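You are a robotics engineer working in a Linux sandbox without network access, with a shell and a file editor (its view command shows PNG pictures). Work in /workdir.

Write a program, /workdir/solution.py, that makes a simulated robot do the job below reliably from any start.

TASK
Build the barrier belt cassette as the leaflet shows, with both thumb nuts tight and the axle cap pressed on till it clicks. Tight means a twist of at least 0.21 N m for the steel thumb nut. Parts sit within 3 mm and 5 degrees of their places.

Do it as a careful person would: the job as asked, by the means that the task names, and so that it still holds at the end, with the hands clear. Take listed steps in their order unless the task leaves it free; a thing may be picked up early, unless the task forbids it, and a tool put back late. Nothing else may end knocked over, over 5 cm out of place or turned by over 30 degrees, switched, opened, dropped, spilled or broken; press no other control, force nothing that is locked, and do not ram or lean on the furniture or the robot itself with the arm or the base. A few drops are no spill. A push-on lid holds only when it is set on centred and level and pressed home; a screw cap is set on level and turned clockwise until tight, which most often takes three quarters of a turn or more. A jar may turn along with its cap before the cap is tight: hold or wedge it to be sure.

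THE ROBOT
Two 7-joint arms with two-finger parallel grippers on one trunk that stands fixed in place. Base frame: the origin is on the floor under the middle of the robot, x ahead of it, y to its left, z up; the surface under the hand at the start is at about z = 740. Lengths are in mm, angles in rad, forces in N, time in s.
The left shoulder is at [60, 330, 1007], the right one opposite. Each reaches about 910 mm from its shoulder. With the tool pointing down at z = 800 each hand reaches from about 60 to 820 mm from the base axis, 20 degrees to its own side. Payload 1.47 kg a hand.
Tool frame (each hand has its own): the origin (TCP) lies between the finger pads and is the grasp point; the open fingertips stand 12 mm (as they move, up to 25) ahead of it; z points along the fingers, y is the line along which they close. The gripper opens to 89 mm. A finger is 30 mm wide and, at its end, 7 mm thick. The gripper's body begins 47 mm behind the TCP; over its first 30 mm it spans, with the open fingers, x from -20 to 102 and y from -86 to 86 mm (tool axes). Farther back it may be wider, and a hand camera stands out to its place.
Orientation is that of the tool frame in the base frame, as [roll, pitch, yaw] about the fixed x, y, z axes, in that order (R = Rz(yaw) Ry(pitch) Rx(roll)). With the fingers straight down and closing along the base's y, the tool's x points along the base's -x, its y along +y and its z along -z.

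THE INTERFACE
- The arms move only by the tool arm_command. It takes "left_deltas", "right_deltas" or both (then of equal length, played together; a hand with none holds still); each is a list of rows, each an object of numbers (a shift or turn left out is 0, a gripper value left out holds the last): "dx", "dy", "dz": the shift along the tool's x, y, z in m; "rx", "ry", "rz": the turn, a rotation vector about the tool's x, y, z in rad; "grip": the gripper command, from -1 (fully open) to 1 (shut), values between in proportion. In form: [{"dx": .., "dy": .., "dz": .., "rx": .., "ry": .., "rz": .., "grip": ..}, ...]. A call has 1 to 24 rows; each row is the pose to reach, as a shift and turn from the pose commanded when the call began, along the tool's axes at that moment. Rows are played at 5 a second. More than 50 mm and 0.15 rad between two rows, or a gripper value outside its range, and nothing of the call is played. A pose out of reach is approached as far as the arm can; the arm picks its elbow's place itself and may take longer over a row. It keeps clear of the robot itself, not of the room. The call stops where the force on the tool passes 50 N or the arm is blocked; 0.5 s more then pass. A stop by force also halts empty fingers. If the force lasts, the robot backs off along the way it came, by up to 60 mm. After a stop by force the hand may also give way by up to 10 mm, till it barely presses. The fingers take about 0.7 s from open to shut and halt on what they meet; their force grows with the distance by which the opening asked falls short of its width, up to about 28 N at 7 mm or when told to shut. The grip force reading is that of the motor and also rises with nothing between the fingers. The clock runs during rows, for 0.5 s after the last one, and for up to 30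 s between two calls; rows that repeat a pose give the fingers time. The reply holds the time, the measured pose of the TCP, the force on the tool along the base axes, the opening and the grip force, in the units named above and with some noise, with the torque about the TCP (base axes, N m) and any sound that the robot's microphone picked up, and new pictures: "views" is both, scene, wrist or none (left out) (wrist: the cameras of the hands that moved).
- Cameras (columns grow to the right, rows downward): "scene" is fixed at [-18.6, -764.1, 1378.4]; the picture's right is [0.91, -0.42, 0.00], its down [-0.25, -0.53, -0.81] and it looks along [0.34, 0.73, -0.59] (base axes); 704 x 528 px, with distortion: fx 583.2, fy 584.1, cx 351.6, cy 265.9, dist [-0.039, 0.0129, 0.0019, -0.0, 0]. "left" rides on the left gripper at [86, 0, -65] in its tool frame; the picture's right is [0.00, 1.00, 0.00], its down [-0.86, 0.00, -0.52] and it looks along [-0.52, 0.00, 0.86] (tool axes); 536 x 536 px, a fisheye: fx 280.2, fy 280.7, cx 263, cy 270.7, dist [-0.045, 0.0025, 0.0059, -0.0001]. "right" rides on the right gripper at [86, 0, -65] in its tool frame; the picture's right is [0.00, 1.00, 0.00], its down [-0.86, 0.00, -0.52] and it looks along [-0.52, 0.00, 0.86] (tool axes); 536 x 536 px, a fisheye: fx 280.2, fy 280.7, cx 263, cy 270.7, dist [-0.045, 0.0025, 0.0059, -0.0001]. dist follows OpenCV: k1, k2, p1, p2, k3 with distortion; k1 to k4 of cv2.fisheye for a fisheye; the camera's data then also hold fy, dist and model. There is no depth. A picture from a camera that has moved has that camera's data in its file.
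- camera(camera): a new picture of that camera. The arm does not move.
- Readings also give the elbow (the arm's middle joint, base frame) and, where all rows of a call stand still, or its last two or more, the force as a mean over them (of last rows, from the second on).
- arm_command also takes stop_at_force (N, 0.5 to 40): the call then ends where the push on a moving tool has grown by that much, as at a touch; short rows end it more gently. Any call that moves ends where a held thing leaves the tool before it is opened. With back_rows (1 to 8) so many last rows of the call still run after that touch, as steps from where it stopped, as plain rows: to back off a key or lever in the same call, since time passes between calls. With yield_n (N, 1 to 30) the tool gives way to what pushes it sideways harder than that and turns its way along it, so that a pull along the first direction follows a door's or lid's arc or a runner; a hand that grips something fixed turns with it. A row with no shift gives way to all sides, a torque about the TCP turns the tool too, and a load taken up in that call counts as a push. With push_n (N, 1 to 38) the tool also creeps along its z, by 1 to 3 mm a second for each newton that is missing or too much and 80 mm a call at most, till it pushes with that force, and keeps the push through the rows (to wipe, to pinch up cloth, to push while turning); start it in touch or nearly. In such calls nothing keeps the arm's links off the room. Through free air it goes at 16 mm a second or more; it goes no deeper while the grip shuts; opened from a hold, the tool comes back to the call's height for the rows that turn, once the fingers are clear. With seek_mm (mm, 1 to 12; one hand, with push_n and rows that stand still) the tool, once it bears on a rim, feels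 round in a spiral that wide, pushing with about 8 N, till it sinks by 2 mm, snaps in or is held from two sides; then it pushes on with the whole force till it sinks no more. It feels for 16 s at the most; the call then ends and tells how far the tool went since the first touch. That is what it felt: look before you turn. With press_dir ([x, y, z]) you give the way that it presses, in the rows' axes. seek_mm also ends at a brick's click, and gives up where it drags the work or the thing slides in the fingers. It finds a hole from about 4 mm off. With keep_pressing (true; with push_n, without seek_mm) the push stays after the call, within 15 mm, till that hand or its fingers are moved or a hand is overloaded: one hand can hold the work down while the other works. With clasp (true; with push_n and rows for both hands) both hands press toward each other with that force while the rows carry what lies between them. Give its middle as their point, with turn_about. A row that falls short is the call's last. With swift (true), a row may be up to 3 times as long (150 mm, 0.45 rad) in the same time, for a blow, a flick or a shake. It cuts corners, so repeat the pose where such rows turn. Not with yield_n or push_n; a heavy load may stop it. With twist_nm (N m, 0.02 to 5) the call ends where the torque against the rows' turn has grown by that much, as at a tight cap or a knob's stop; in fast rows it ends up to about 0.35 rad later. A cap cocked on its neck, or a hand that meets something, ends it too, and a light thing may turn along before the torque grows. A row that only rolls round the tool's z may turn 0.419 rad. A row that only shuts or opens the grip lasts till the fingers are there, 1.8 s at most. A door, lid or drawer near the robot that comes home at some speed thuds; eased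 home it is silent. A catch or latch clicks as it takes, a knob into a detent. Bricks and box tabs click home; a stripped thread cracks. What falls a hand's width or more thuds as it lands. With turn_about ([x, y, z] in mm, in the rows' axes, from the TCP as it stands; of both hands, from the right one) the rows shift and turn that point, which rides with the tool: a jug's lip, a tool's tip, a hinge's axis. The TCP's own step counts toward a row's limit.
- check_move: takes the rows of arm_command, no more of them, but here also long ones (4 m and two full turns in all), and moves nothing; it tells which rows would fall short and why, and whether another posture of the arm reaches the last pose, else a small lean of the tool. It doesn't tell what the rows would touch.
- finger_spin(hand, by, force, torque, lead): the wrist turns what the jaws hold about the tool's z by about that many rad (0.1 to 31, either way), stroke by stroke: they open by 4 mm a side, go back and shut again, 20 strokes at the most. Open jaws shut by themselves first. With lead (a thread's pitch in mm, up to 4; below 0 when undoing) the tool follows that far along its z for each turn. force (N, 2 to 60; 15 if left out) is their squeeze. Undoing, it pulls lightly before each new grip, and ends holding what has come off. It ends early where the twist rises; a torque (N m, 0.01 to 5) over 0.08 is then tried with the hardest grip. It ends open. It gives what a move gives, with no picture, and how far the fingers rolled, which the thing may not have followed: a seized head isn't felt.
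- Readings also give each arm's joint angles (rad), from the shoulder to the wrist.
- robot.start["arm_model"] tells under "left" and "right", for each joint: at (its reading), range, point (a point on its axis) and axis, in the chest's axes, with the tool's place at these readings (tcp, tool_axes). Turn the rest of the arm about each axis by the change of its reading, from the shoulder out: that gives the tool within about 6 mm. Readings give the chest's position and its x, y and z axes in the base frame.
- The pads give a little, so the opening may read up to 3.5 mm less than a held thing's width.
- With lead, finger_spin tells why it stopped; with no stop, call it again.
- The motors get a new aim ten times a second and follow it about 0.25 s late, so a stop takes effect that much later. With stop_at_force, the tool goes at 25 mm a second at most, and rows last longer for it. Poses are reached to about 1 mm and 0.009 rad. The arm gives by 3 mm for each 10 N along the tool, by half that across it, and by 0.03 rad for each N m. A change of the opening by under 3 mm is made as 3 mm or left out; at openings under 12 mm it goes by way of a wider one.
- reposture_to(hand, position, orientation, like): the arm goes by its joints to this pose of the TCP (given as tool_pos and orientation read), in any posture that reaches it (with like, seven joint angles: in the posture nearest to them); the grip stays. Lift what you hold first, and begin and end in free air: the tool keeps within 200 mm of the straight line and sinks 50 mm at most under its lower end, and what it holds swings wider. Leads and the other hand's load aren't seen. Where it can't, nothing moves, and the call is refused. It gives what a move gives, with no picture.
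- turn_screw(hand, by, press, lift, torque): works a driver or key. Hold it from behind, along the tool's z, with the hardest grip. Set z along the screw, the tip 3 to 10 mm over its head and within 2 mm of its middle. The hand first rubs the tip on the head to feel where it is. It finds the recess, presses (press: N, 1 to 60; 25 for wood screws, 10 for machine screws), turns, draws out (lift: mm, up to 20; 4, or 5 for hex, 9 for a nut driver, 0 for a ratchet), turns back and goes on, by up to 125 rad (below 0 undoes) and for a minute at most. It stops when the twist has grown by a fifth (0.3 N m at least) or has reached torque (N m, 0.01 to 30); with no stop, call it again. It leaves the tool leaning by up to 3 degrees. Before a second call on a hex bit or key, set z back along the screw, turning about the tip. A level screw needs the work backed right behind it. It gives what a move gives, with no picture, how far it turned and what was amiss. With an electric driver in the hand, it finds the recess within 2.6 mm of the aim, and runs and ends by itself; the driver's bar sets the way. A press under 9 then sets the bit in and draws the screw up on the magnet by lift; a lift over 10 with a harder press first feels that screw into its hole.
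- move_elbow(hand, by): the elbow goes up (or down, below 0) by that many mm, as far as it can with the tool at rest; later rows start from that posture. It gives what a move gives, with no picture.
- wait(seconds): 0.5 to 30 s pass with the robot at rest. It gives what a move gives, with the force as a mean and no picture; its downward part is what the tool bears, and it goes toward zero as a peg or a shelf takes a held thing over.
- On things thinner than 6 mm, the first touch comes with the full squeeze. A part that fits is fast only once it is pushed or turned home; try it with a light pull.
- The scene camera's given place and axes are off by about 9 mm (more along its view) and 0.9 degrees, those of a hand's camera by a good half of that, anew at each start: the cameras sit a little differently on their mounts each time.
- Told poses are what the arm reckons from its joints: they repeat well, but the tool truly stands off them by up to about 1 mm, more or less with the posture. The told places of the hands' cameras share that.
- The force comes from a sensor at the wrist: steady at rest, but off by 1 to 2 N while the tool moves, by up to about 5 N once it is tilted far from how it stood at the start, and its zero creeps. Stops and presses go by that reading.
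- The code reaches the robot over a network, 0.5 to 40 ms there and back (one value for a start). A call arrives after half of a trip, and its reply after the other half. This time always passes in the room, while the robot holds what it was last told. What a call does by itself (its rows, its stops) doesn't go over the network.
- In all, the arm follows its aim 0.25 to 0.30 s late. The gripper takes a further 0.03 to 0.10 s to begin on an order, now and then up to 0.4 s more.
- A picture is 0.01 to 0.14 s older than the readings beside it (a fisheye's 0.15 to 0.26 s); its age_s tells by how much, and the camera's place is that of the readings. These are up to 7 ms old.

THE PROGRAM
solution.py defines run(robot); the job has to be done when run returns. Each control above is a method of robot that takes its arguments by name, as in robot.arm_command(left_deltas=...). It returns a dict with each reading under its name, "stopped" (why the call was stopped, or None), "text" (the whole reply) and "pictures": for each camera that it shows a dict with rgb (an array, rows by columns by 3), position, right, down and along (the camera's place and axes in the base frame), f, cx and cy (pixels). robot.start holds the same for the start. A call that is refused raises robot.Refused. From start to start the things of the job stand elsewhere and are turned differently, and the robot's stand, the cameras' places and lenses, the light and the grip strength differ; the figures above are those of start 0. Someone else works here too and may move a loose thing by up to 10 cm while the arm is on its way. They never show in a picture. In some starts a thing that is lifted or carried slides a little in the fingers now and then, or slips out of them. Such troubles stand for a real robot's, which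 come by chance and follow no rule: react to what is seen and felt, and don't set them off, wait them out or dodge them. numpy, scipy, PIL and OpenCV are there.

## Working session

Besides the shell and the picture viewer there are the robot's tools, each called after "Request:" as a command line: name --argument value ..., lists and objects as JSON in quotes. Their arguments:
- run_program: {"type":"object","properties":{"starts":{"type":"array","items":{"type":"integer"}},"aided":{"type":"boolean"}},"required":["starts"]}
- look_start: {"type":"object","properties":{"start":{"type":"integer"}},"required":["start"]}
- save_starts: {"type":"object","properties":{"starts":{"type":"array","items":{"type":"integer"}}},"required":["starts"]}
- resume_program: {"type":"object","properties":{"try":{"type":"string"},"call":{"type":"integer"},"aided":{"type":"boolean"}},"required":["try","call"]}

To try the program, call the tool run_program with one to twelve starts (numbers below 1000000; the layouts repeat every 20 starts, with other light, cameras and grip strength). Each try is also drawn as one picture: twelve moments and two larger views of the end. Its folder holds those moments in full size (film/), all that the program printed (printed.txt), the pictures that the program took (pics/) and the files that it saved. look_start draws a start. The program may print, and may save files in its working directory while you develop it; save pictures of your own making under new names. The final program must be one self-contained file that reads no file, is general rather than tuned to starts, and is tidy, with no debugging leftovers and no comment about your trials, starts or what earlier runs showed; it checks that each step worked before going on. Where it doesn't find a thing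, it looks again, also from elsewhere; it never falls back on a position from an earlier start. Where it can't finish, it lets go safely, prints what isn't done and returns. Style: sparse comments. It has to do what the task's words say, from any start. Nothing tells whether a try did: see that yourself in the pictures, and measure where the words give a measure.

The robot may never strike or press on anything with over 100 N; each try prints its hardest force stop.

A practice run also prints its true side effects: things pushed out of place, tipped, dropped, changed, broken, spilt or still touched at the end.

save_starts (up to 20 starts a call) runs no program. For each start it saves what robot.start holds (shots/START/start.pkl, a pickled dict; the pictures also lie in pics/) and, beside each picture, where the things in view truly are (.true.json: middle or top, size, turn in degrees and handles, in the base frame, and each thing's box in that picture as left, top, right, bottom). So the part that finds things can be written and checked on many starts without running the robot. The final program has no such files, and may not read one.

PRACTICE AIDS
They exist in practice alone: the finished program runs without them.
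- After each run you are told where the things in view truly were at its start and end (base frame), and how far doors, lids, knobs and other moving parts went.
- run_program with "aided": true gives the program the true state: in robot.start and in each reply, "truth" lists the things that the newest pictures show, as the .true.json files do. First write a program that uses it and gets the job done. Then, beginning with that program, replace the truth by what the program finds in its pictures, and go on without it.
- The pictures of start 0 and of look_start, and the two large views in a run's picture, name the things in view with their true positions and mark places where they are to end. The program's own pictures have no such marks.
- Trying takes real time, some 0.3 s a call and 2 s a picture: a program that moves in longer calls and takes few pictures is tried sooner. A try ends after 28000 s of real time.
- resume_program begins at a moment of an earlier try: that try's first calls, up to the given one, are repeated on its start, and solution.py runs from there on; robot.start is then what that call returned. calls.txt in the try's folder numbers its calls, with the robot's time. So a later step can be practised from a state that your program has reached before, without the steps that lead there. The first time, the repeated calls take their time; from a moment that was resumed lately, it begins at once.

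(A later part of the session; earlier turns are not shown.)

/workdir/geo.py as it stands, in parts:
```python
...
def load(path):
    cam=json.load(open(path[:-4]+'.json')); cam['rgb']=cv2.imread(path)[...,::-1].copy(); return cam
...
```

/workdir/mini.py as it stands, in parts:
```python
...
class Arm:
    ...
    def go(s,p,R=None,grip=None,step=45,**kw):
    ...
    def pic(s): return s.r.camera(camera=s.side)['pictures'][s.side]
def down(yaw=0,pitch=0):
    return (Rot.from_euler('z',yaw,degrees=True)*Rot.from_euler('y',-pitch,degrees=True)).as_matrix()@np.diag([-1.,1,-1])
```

View /workdir/v/leaf_all.png

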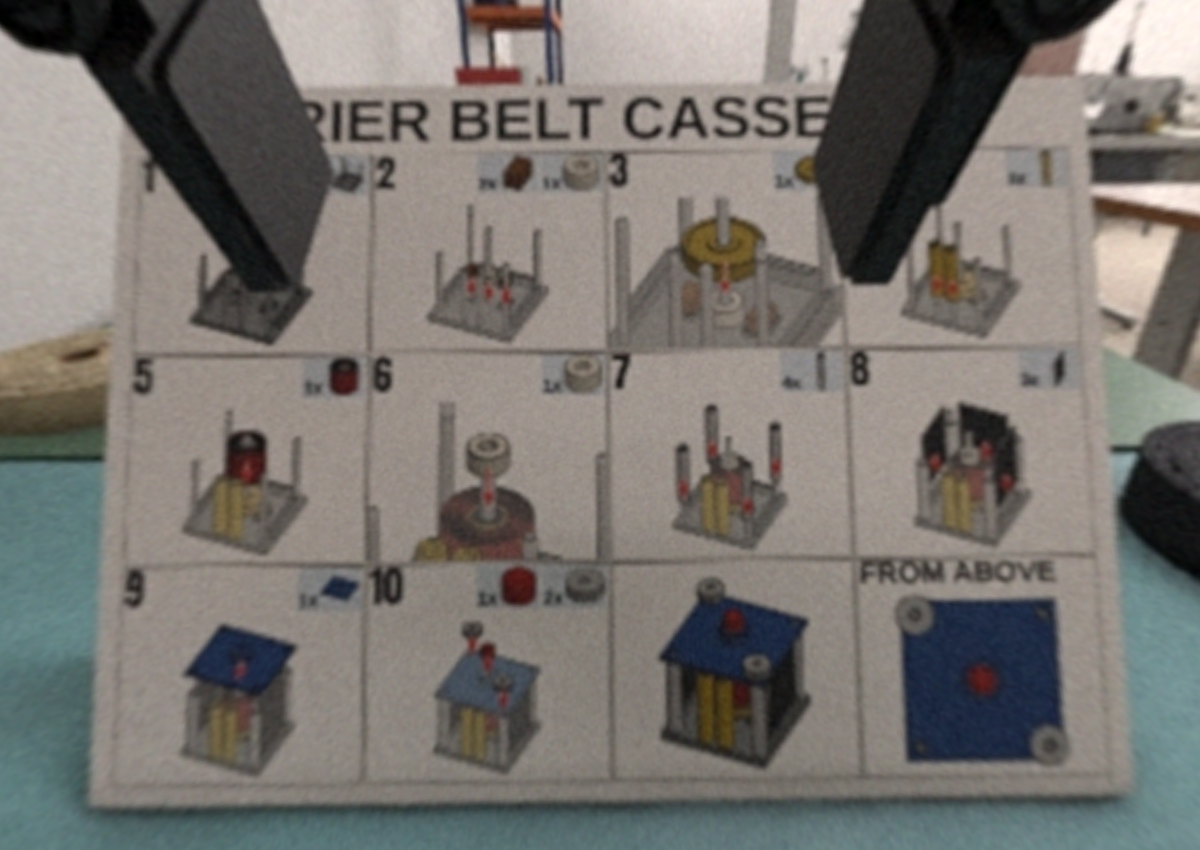

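View /workdir/v/leaf_215.png

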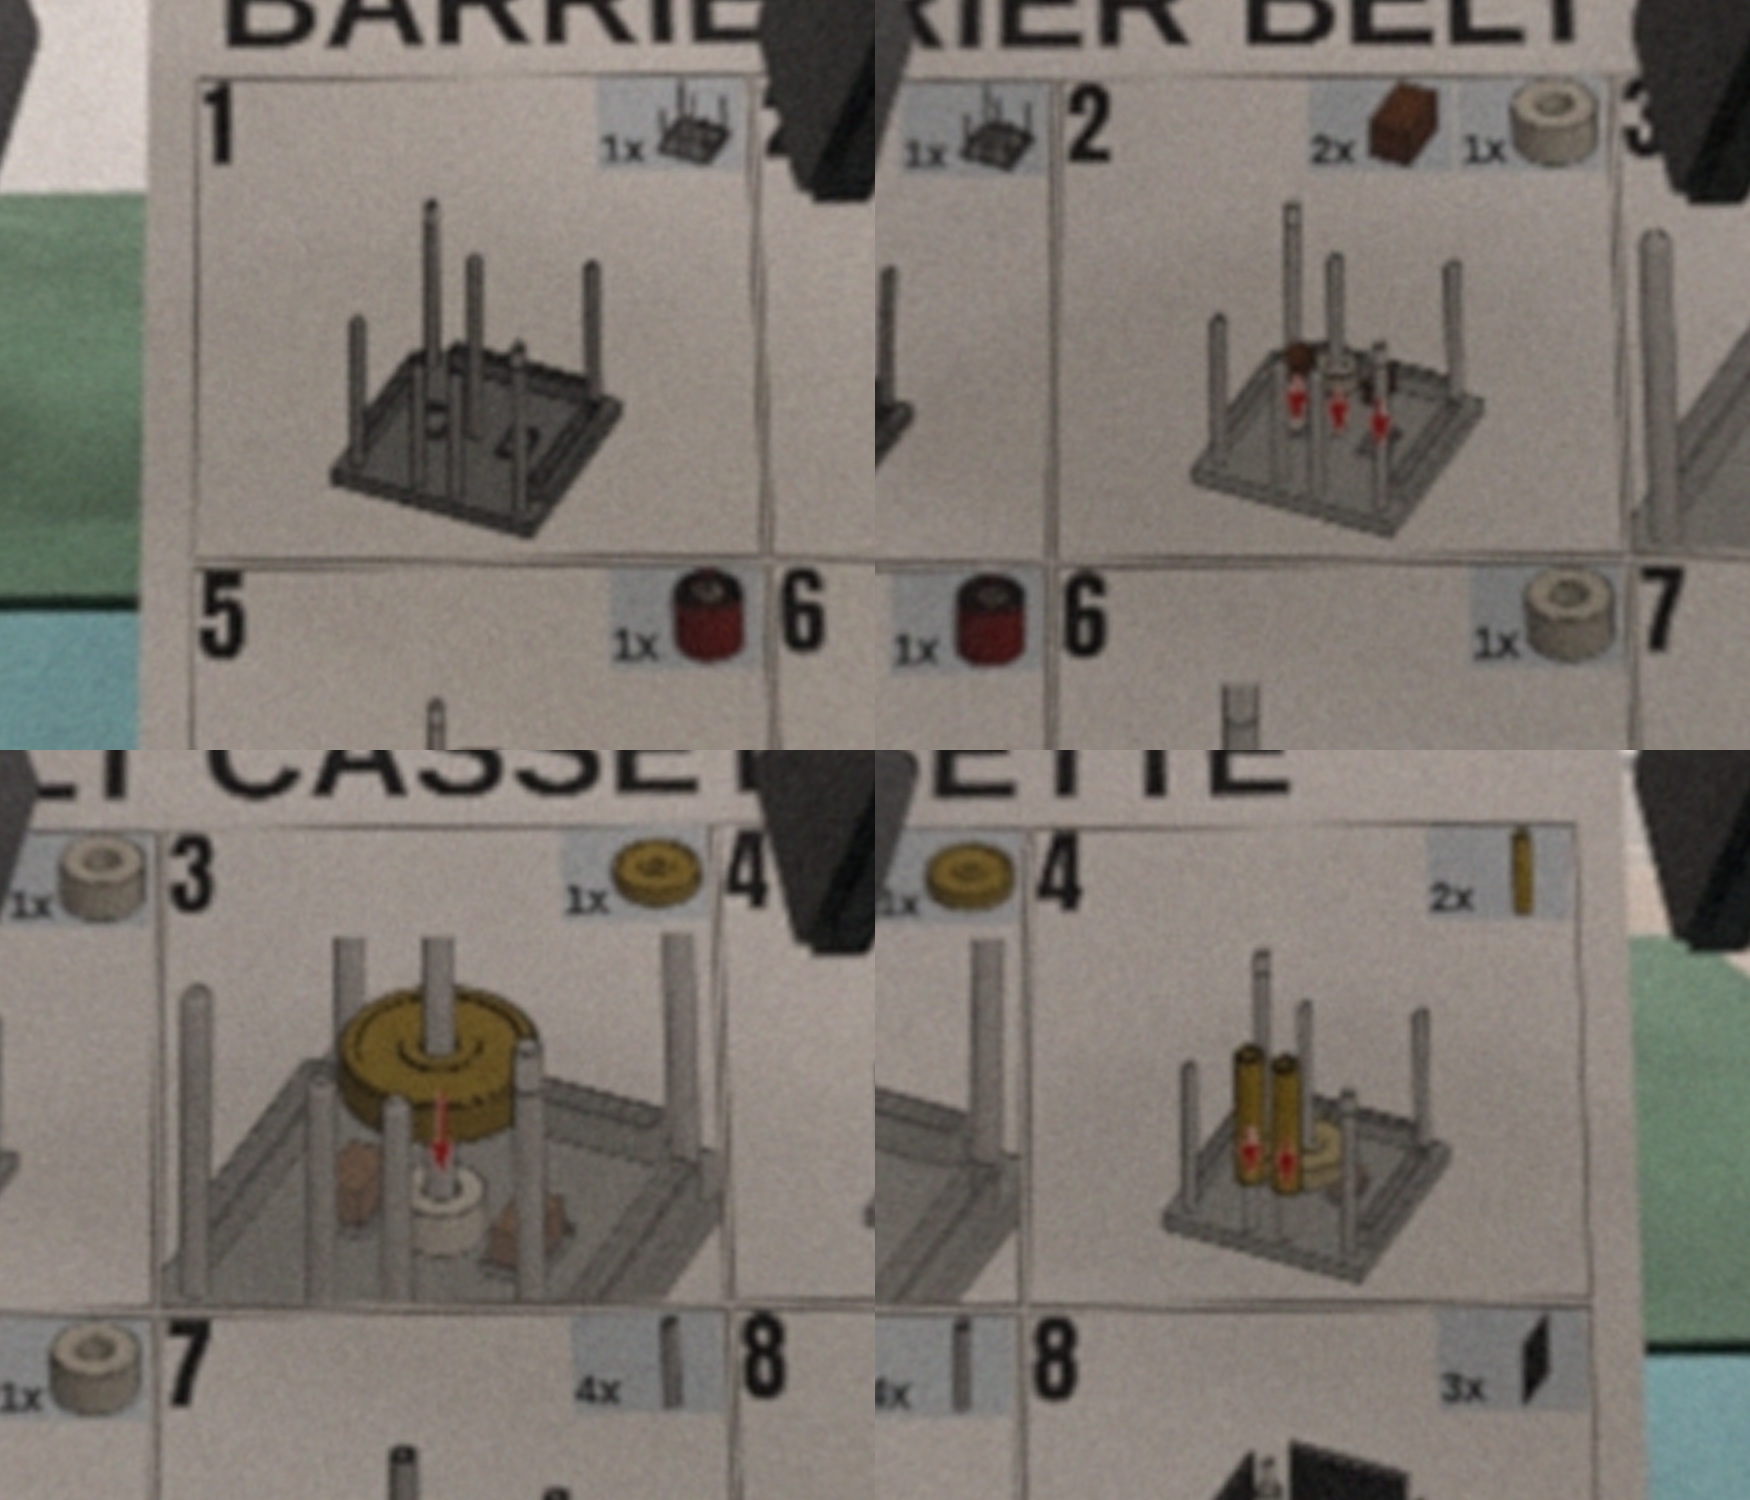

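View /workdir/v/leaf_130.png

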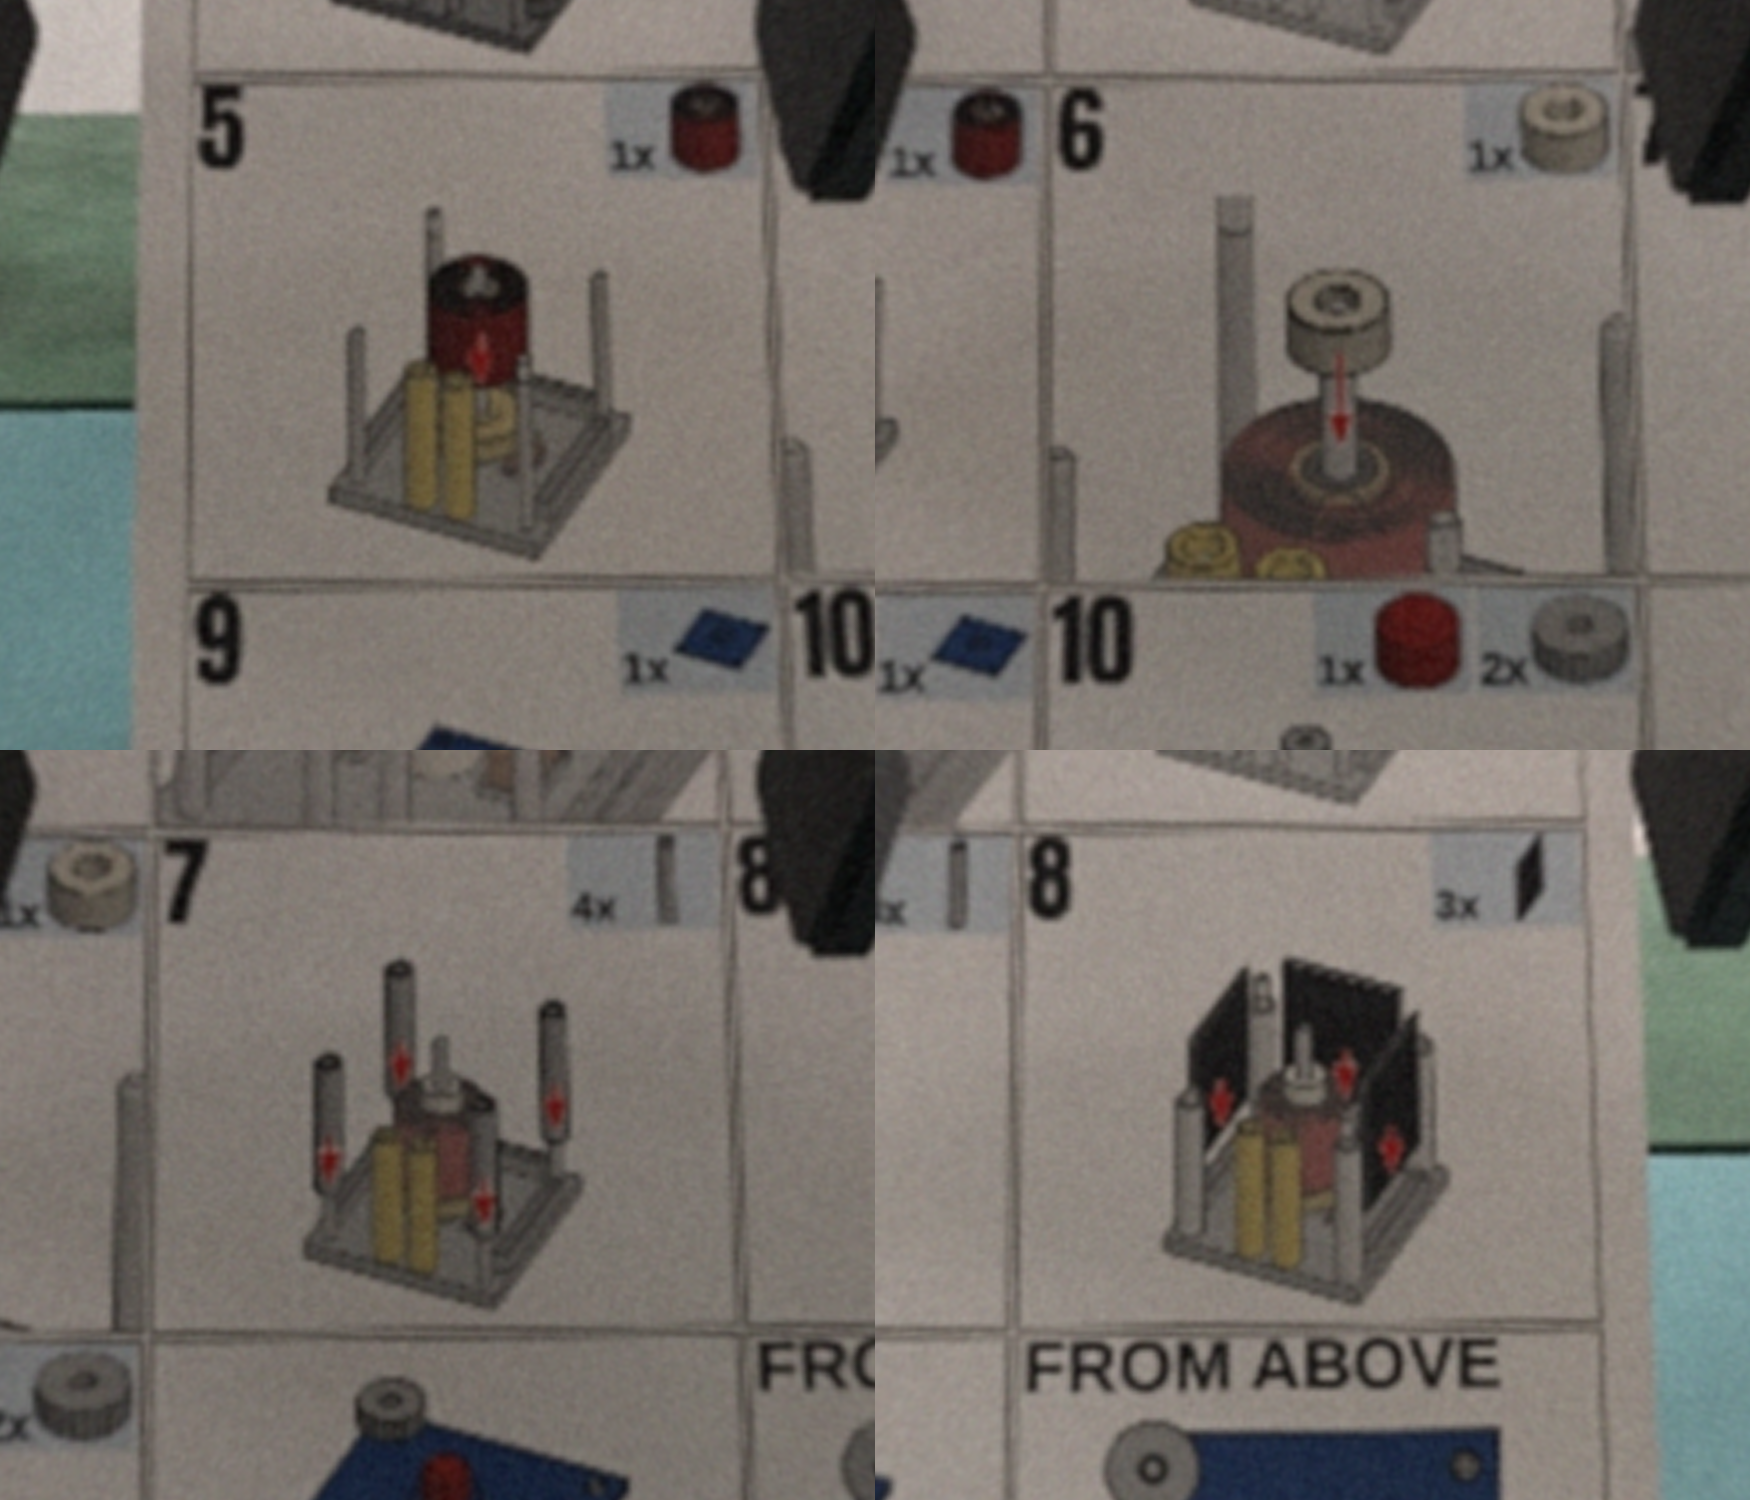

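View /workdir/v/leaf_60.png

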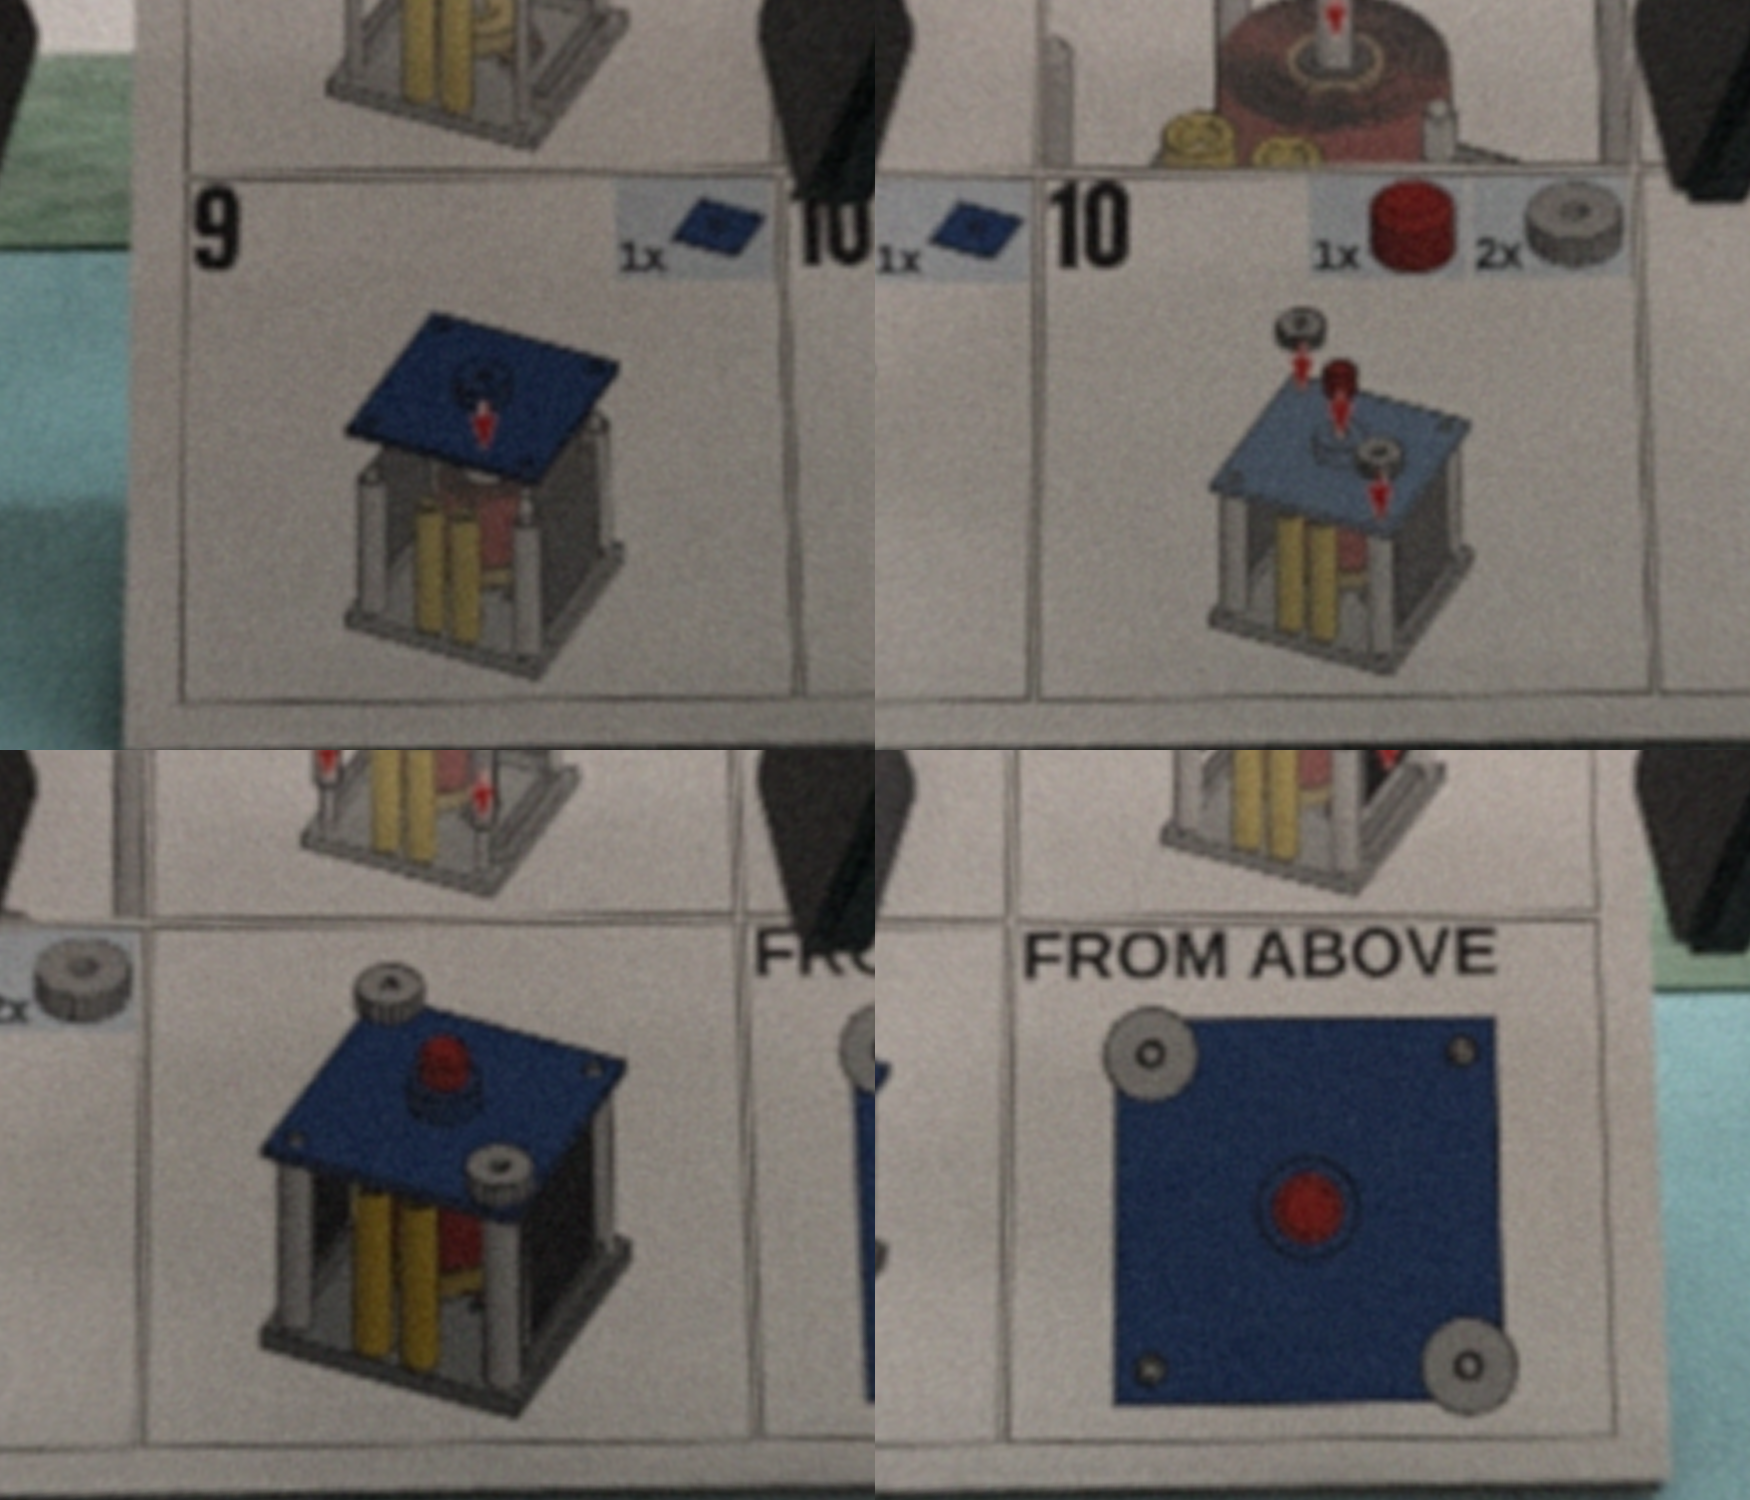

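```bash
cd /workdir; python3 -c "
import pickle,cv2,numpy as np
ims=[]
for s in range(20):
    P=pickle.load(open(f'shots/{s}/start.pkl','rb'))['pictures']
    out=[]
    for c in ('right','left'):
        p=P[c]['rgb'];g=p.astype(float).mean(2)
        hp=g-cv2.GaussianBlur(g,(0,0),1.0)
        out.append((round(g[50:300,100:440].mean()),round(1.48*np.median(abs(hp[50:300,100:440])),2),round(np.percentile(abs(hp[50:400,100:440]),99.5),1),P[c]['f'],P[c]['cx'],P[c]['cy']))
    print(s,out)
    im=cv2.cvtColor(P['right']['rgb'],cv2.COLOR_RGB2BGR).copy(); cv2.putText(im,str(s),(10,30),0,1,(0,0,255),2); ims.append(im)
cv2.imwrite('v/rights.png',np.vstack([np.hstack(ims[1:5]),np.hstack(ims[5:9]),np.hstack(ims[9:13])]))
"
```

```text
0 [(110, np.float64(1.91), np.float64(13.5), 280.2, 263.0, 270.7), (93, np.float64(1.17), np.float64(15.0), 280.2, 263.0, 270.7)]
1 [(160, np.float64(1.54), np.float64(29.6), 280.2, 263.0, 270.7), (131, np.float64(1.83), np.float64(29.3), 280.2, 263.0, 270.7)]
2 [(120, np.float64(1.22), np.float64(32.5), 280.2, 263.0, 270.7), (133, np.float64(1.39), np.float64(24.5), 280.2, 263.0, 270.7)]
3 [(115, np.float64(0.71), np.float64(12.1), 280.2, 263.0, 270.7), (127, np.float64(1.11), np.float64(14.6), 280.2, 263.0, 270.7)]
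4 [(115, np.float64(0.84), np.float64(18.9), 280.2, 263.0, 270.7), (115, np.float64(1.77), np.float64(18.3), 280.2, 263.0, 270.7)]
5 [(101, np.float64(1.92), np.float64(13.9), 280.2, 263.0, 270.7), (121, np.float64(0.81), np.float64(17.0), 280.2, 263.0, 270.7)]
6 [(115, np.float64(1.07), np.float64(12.0), 280.2, 263.0, 270.7), (132, np.float64(1.31), np.float64(14.6), 280.2, 263.0, 270.7)]
7 [(152, np.float64(0.89), np.float64(26.7), 280.2, 263.0, 270.7), (148, np.float64(0.57), np.float64(17.3), 280.2, 263.0, 270.7)]
8 [(134, np.float64(0.7), np.float64(29.9), 280.2, 263.0, 270.7), (136, np.float64(1.34), np.float64(41.2), 280.2, 263.0, 270.7)]
9 [(126, np.float64(1.36), np.float64(18.1), 280.2, 263.0, 270.7), (134, np.float64(1.32), np.float64(29.1), 280.2, 263.0, 270.7)]
10 [(137, np.float64(0.79), np.float64(29.6), 280.2, 263.0, 270.7), (124, np.float64(1.16), np.float64(13.9), 280.2, 263.0, 270.7)]
11 [(121, np.float64(1.9), np.float64(28.4), 280.2, 263.0, 270.7), (125, np.float64(0.76), np.float64(16.7), 280.2, 263.0, 270.7)]
12 [(139, np.float64(0.96), np.float64(13.0), 280.2, 263.0, 270.7), (140, np.float64(1.39), np.float64(25.2), 280.2, 263.0, 270.7)]
13 [(98, np.float64(1.44), np.float64(26.2), 280.2, 263.0, 270.7), (113, np.float64(1.32), np.float64(13.2), 280.2, 263.0, 270.7)]
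14 [(98, np.float64(0.89), np.float64(13.9), 280.2, 263.0, 270.7), (128, np.float64(1.08), np.float64(19.7), 280.2, 263.0, 270.7)]
15 [(145, np.float64(2.16), np.float64(21.5), 280.2, 263.0, 270.7), (128, np.float64(0.85), np.float64(25.1), 280.2, 263.0, 270.7)]
16 [(128, np.float64(1.94), np.float64(15.2), 280.2, 263.0, 270.7), (127, np.float64(0.97), np.float64(16.8), 280.2, 263.0, 270.7)]
17 [(125, np.float64(1.3), np.float64(16.6), 280.2, 263.0, 270.7), (166, np.float64(0.72), np.float64(41.2), 280.2, 263.0, 270.7)]
18 [(110, np.float64(1.48), np.float64(16.3), 280.2, 263.0, 270.7), (133, np.float64(0.7), np.float64(15.9), 280.2, 263.0, 270.7)]
19 [(102, np.float64(2.01), np.float64(19.6), 280.2, 263.0, 270.7), (112, np.float64(1.25), np.float64(14.5), 280.2, 263.0, 270.7)]
```

View /workdir/v/rights.png

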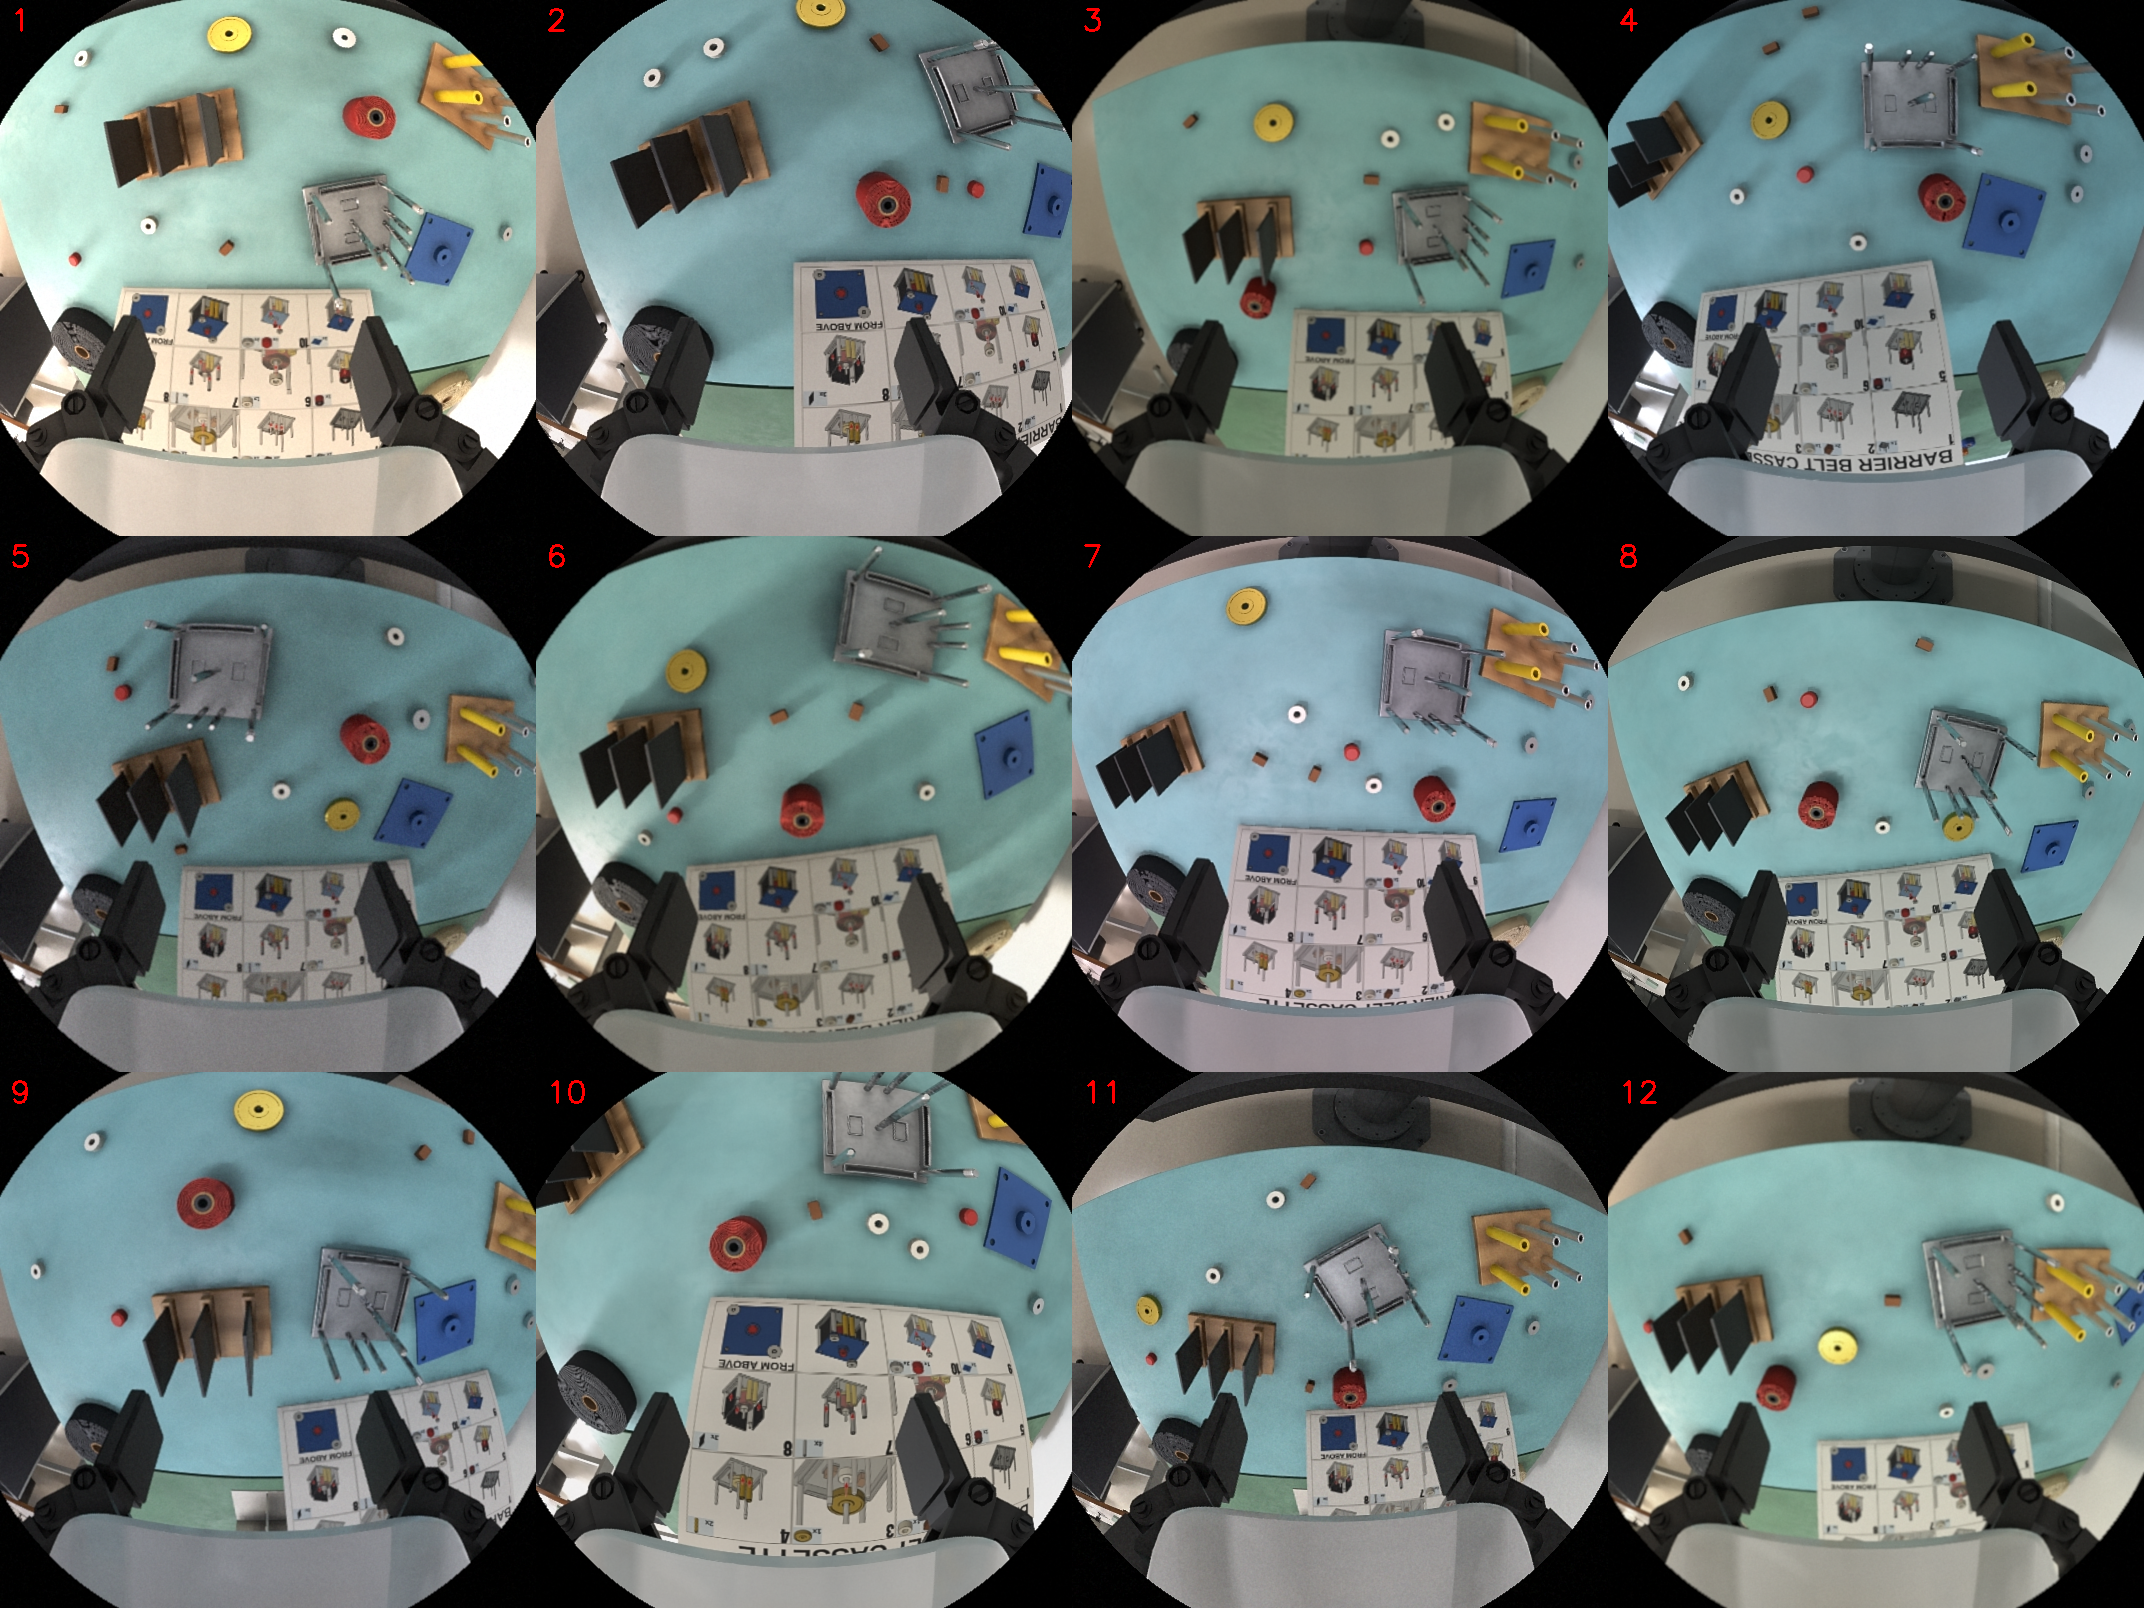

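```bash
cd /workdir; cat mini.py > solution.py; cat >> solution.py <<'EOF'
def run(robot):
    R=Arm(robot,'right');L=Arm(robot,'left')
    L.go([300,560,1100])
    B=np.array([388,0,740.])
    def view(c,yaw,z,back=0,pitch=0,grip=None):
        Rt=down(yaw,pitch)
        f=np.array([np.cos(np.radians(yaw)),np.sin(np.radians(yaw)),0])
        cam=np.array([c[0],c[1],z])-f*back
        o=R.go(cam-Rt@np.array([86,0,-65]),Rt,grip=grip); R.pic(); print(o['right_joint angles'],o['right_finger_gap'],o['right_orientation'])
    view(B,0,1050,40)
    for yaw in (0,-45,-90,-135,-180,-225,-270):
        view(B,yaw,965,0 if yaw%90==0 and yaw!=0 else 60)
        view(B,yaw,965,130)
    view(B,-180,1000,0)
    view(B,-90,1000,0)
    view(B,0,1000,0)
    for g in (-0.5,0,0.4,0.7,1): view([388,-150],0,1000,0,grip=g)
    view([388,-150],0,1000,0,grip=-1)
    # close views
    view([503,3],0,965,70);view([503,3],0,965,20)
    view([523,-148],0,965,70);view([523,-148],0,900,70)
    view([523,-148],-60,900,70)
    view([491,-67],-60,965,50)
    view([374,-356],-60,965,50);view([374,-356],-67,940,0);view([374,-356],-67,940,120);view([374,-356],23,940,120);view([374,-356],23,940,0)
    view([236,-286],-90,965,50);view([236,-286],-90,850,50);view([236,-286],-150,850,50);view([236,-286],-150,965,50)
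    view([251,42],-200,965,50);view([290,200],-256,965,100);view([290,200],-256,940,0)
    view([290,200],-190,965,100)
EOF
```

```text
(no output)
```

Request:
run_program --starts '[10]'

```text
start 10: the program ran to its end; ended at 85 s after 87 calls; force stops 0; side effects: none; picture: runs/003_start10/film.png
truly, at the start (base frame, mm): cassette base middle [388.0, 0.0, 809.0], turned -89.0 degrees; nylon bush middle [528.0, 57.0, 747.0], turned -3.0 degrees; nylon bush middle [503.0, 3.0, 747.0], turned -75.0 degrees; spring drum middle [251.0, 42.0, 747.0], turned 102.0 degrees; red belt spool middle [523.0, -148.0, 765.0], turned -79.0 degrees; brake pad middle [491.0, -67.0, 747.0], turned -74.0 degrees; brake pad middle [236.0, -286.0, 747.0], turned 31.0 degrees; corner pillar middle [249.0, 249.0, 799.0], turned -76.0 degrees; corner pillar middle [262.0, 196.0, 799.0], turned -76.0 degrees; corner pillar middle [307.0, 264.0, 799.0], turned -76.0 degrees; corner pillar middle [320.0, 211.0, 799.0], turned -76.0 degrees; belt roller middle [276.0, 143.0, 796.0], turned -76.0 degrees; belt roller middle [334.0, 157.0, 796.0], turned -76.0 degrees; wall panel middle [355.0, -310.0, 798.0], turned 23.0 degrees; wall panel middle [374.0, -356.0, 798.0], turned 23.0 degrees; wall panel middle [393.0, -402.0, 798.0], turned 23.0 degrees
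truly, at the end (base frame, mm): cassette base middle [388.0, 0.0, 809.0], turned -89.0 degrees; nylon bush middle [528.0, 57.0, 747.0], turned -3.0 degrees; nylon bush middle [503.0, 3.0, 747.0], turned -75.0 degrees; spring drum middle [251.0, 42.0, 747.0], turned 102.0 degrees; red belt spool middle [552.0, -89.0, 765.0], turned -78.0 degrees; brake pad middle [491.0, -67.0, 747.0], turned -74.0 degrees; brake pad middle [236.0, -286.0, 747.0], turned 31.0 degrees; corner pillar middle [249.0, 249.0, 799.0], turned -76.0 degrees; corner pillar middle [262.0, 196.0, 799.0], turned -76.0 degrees; corner pillar middle [307.0, 264.0, 799.0], turned -76.0 degrees; corner pillar middle [320.0, 211.0, 799.0], turned -76.0 degrees; belt roller middle [276.0, 143.0, 796.0], turned -76.0 degrees; belt roller middle [334.0, 157.0, 796.0], turned -76.0 degrees; wall panel middle [355.0, -310.0, 798.0], turned 23.0 degrees; wall panel middle [374.0, -356.0, 798.0], turned 23.0 degrees; wall panel middle [393.0, -402.0, 798.0], turned 23.0 degrees
.7 right [569.   3. 900.] [568.2, 4.6, 900.6] None
[0.386, 0.539, 0.251, 1.515, -0.141, 1.108, -2.475] 88.8 [-3.142, -0.002, -3.14]
53.5 right [ 539. -148.  900.] [538.1, -146.4, 899.9] None
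[0.15, 0.216, 0.229, 1.979, -0.058, 0.955, -2.735] 88.8 [-3.142, -0.002, 3.141]
54.8 right [ 539. -148.  835.] [538.8, -146.4, 835.2] None
[0.155, 0.321, 0.222, 2.042, -0.096, 0.791, -2.709] 88.8 [-3.142, -0.002, -3.14]
57.4 right [ 531.  -161.9  835. ] [530.8, -160.8, 835.6] None
[0.302, 0.274, 0.042, 2.1, -0.01, 0.764, -1.745] 88.8 [3.138, -0.003, 2.096]
58.9 right [509.  -98.2 900. ] [508.5, -97.2, 900.7] None
[0.382, 0.187, 0.099, 2.012, -0.017, 0.941, -1.606] 88.8 [3.138, -0.003, 2.096]
61.3 right [ 392.  -387.2  900. ] [391.7, -386.1, 899.8] None
[0.07, -0.375, -0.236, 2.609, -0.105, 0.901, -2.18] 88.8 [3.138, -0.002, 2.096]
62.6 right [ 407.6 -435.2  875. ] [408.1, -434.5, 875.4] None
[0.021, -0.23, -0.314, 2.557, -0.094, 0.806, -2.196] 88.8 [3.141, -0.004, 1.976]
64.2 right [ 360.7 -324.7  875. ] [360.8, -324.1, 875.2] None
[0.131, -0.459, -0.115, 2.758, -0.065, 0.841, -1.906] 88.8 [3.14, -0.002, 1.977]
67.6 right [ 342.7 -369.3  875. ] [342.8, -368.3, 875.4] None
[0.843, -0.871, -0.967, 2.747, -0.77, 1.129, -3.06] 88.8 [3.142, -0.002, -2.738]
69.1 right [ 453.2 -322.4  875. ] [453.1, -321.2, 874.4] None
[1.485, -0.703, -1.37, 2.402, -0.805, 1.075, -2.909] 88.8 [3.142, 0.0, -2.738]
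73.1 right [ 236. -322.  900.] [236.4, -321.3, 899.2] None
[0.485, -1.258, -0.415, 3.014, -0.407, 1.374, -1.141] 88.8 [3.14, 0.003, 1.574]
75.3 right [ 236. -322.  785.] [236.0, -321.0, 784.5] None
[0.822, -1.578, -1.381, 3.152, -1.379, 1.576, -0.744] 88.8 [3.142, 0.0, 1.576]
76.5 right [ 204.8 -304.   785. ] [229.5, -317.1, 787.0] None
[0.866, -2.019, -1.529, 3.159, -1.513, 2.018, -0.422] 88.8 [-3.136, -0.002, 1.311]
78.0 right [ 204.8 -304.   900. ] [229.3, -316.7, 902.4] None
[1.161, -1.73, -0.785, 2.937, -0.815, 1.871, -0.3] 88.8 [-3.138, -0.002, 1.311]
80.9 right [217.2  54.3 900. ] [-15.4, -55.1, 902.9] None
[1.299, -0.663, 0.527, 2.742, 0.372, 1.025, 1.091] 88.8 [3.142, 0.0, 0.438]
81.9 right [293.4 186.4 900. ] [-23.4, -24.7, 903.0] None
[1.201, -0.543, 0.614, 2.651, 0.368, 0.983, 1.297] 88.8 [3.14, 0.002, 0.237]
82.6 right [269.2 283.4 875. ] [-24.4, -24.8, 902.9] None
[1.204, -0.545, 0.616, 2.651, 0.37, 0.983, 1.299] 88.8 [-3.141, 0.002, 0.239]
85.4 right [303.8 197.6 900. ] [61.9, 9.3, 927.3] None
[1.271, -0.417, 0.274, 2.552, 0.14, 0.997, 0.054] 88.8 [-3.133, 0.0, 1.391]
```

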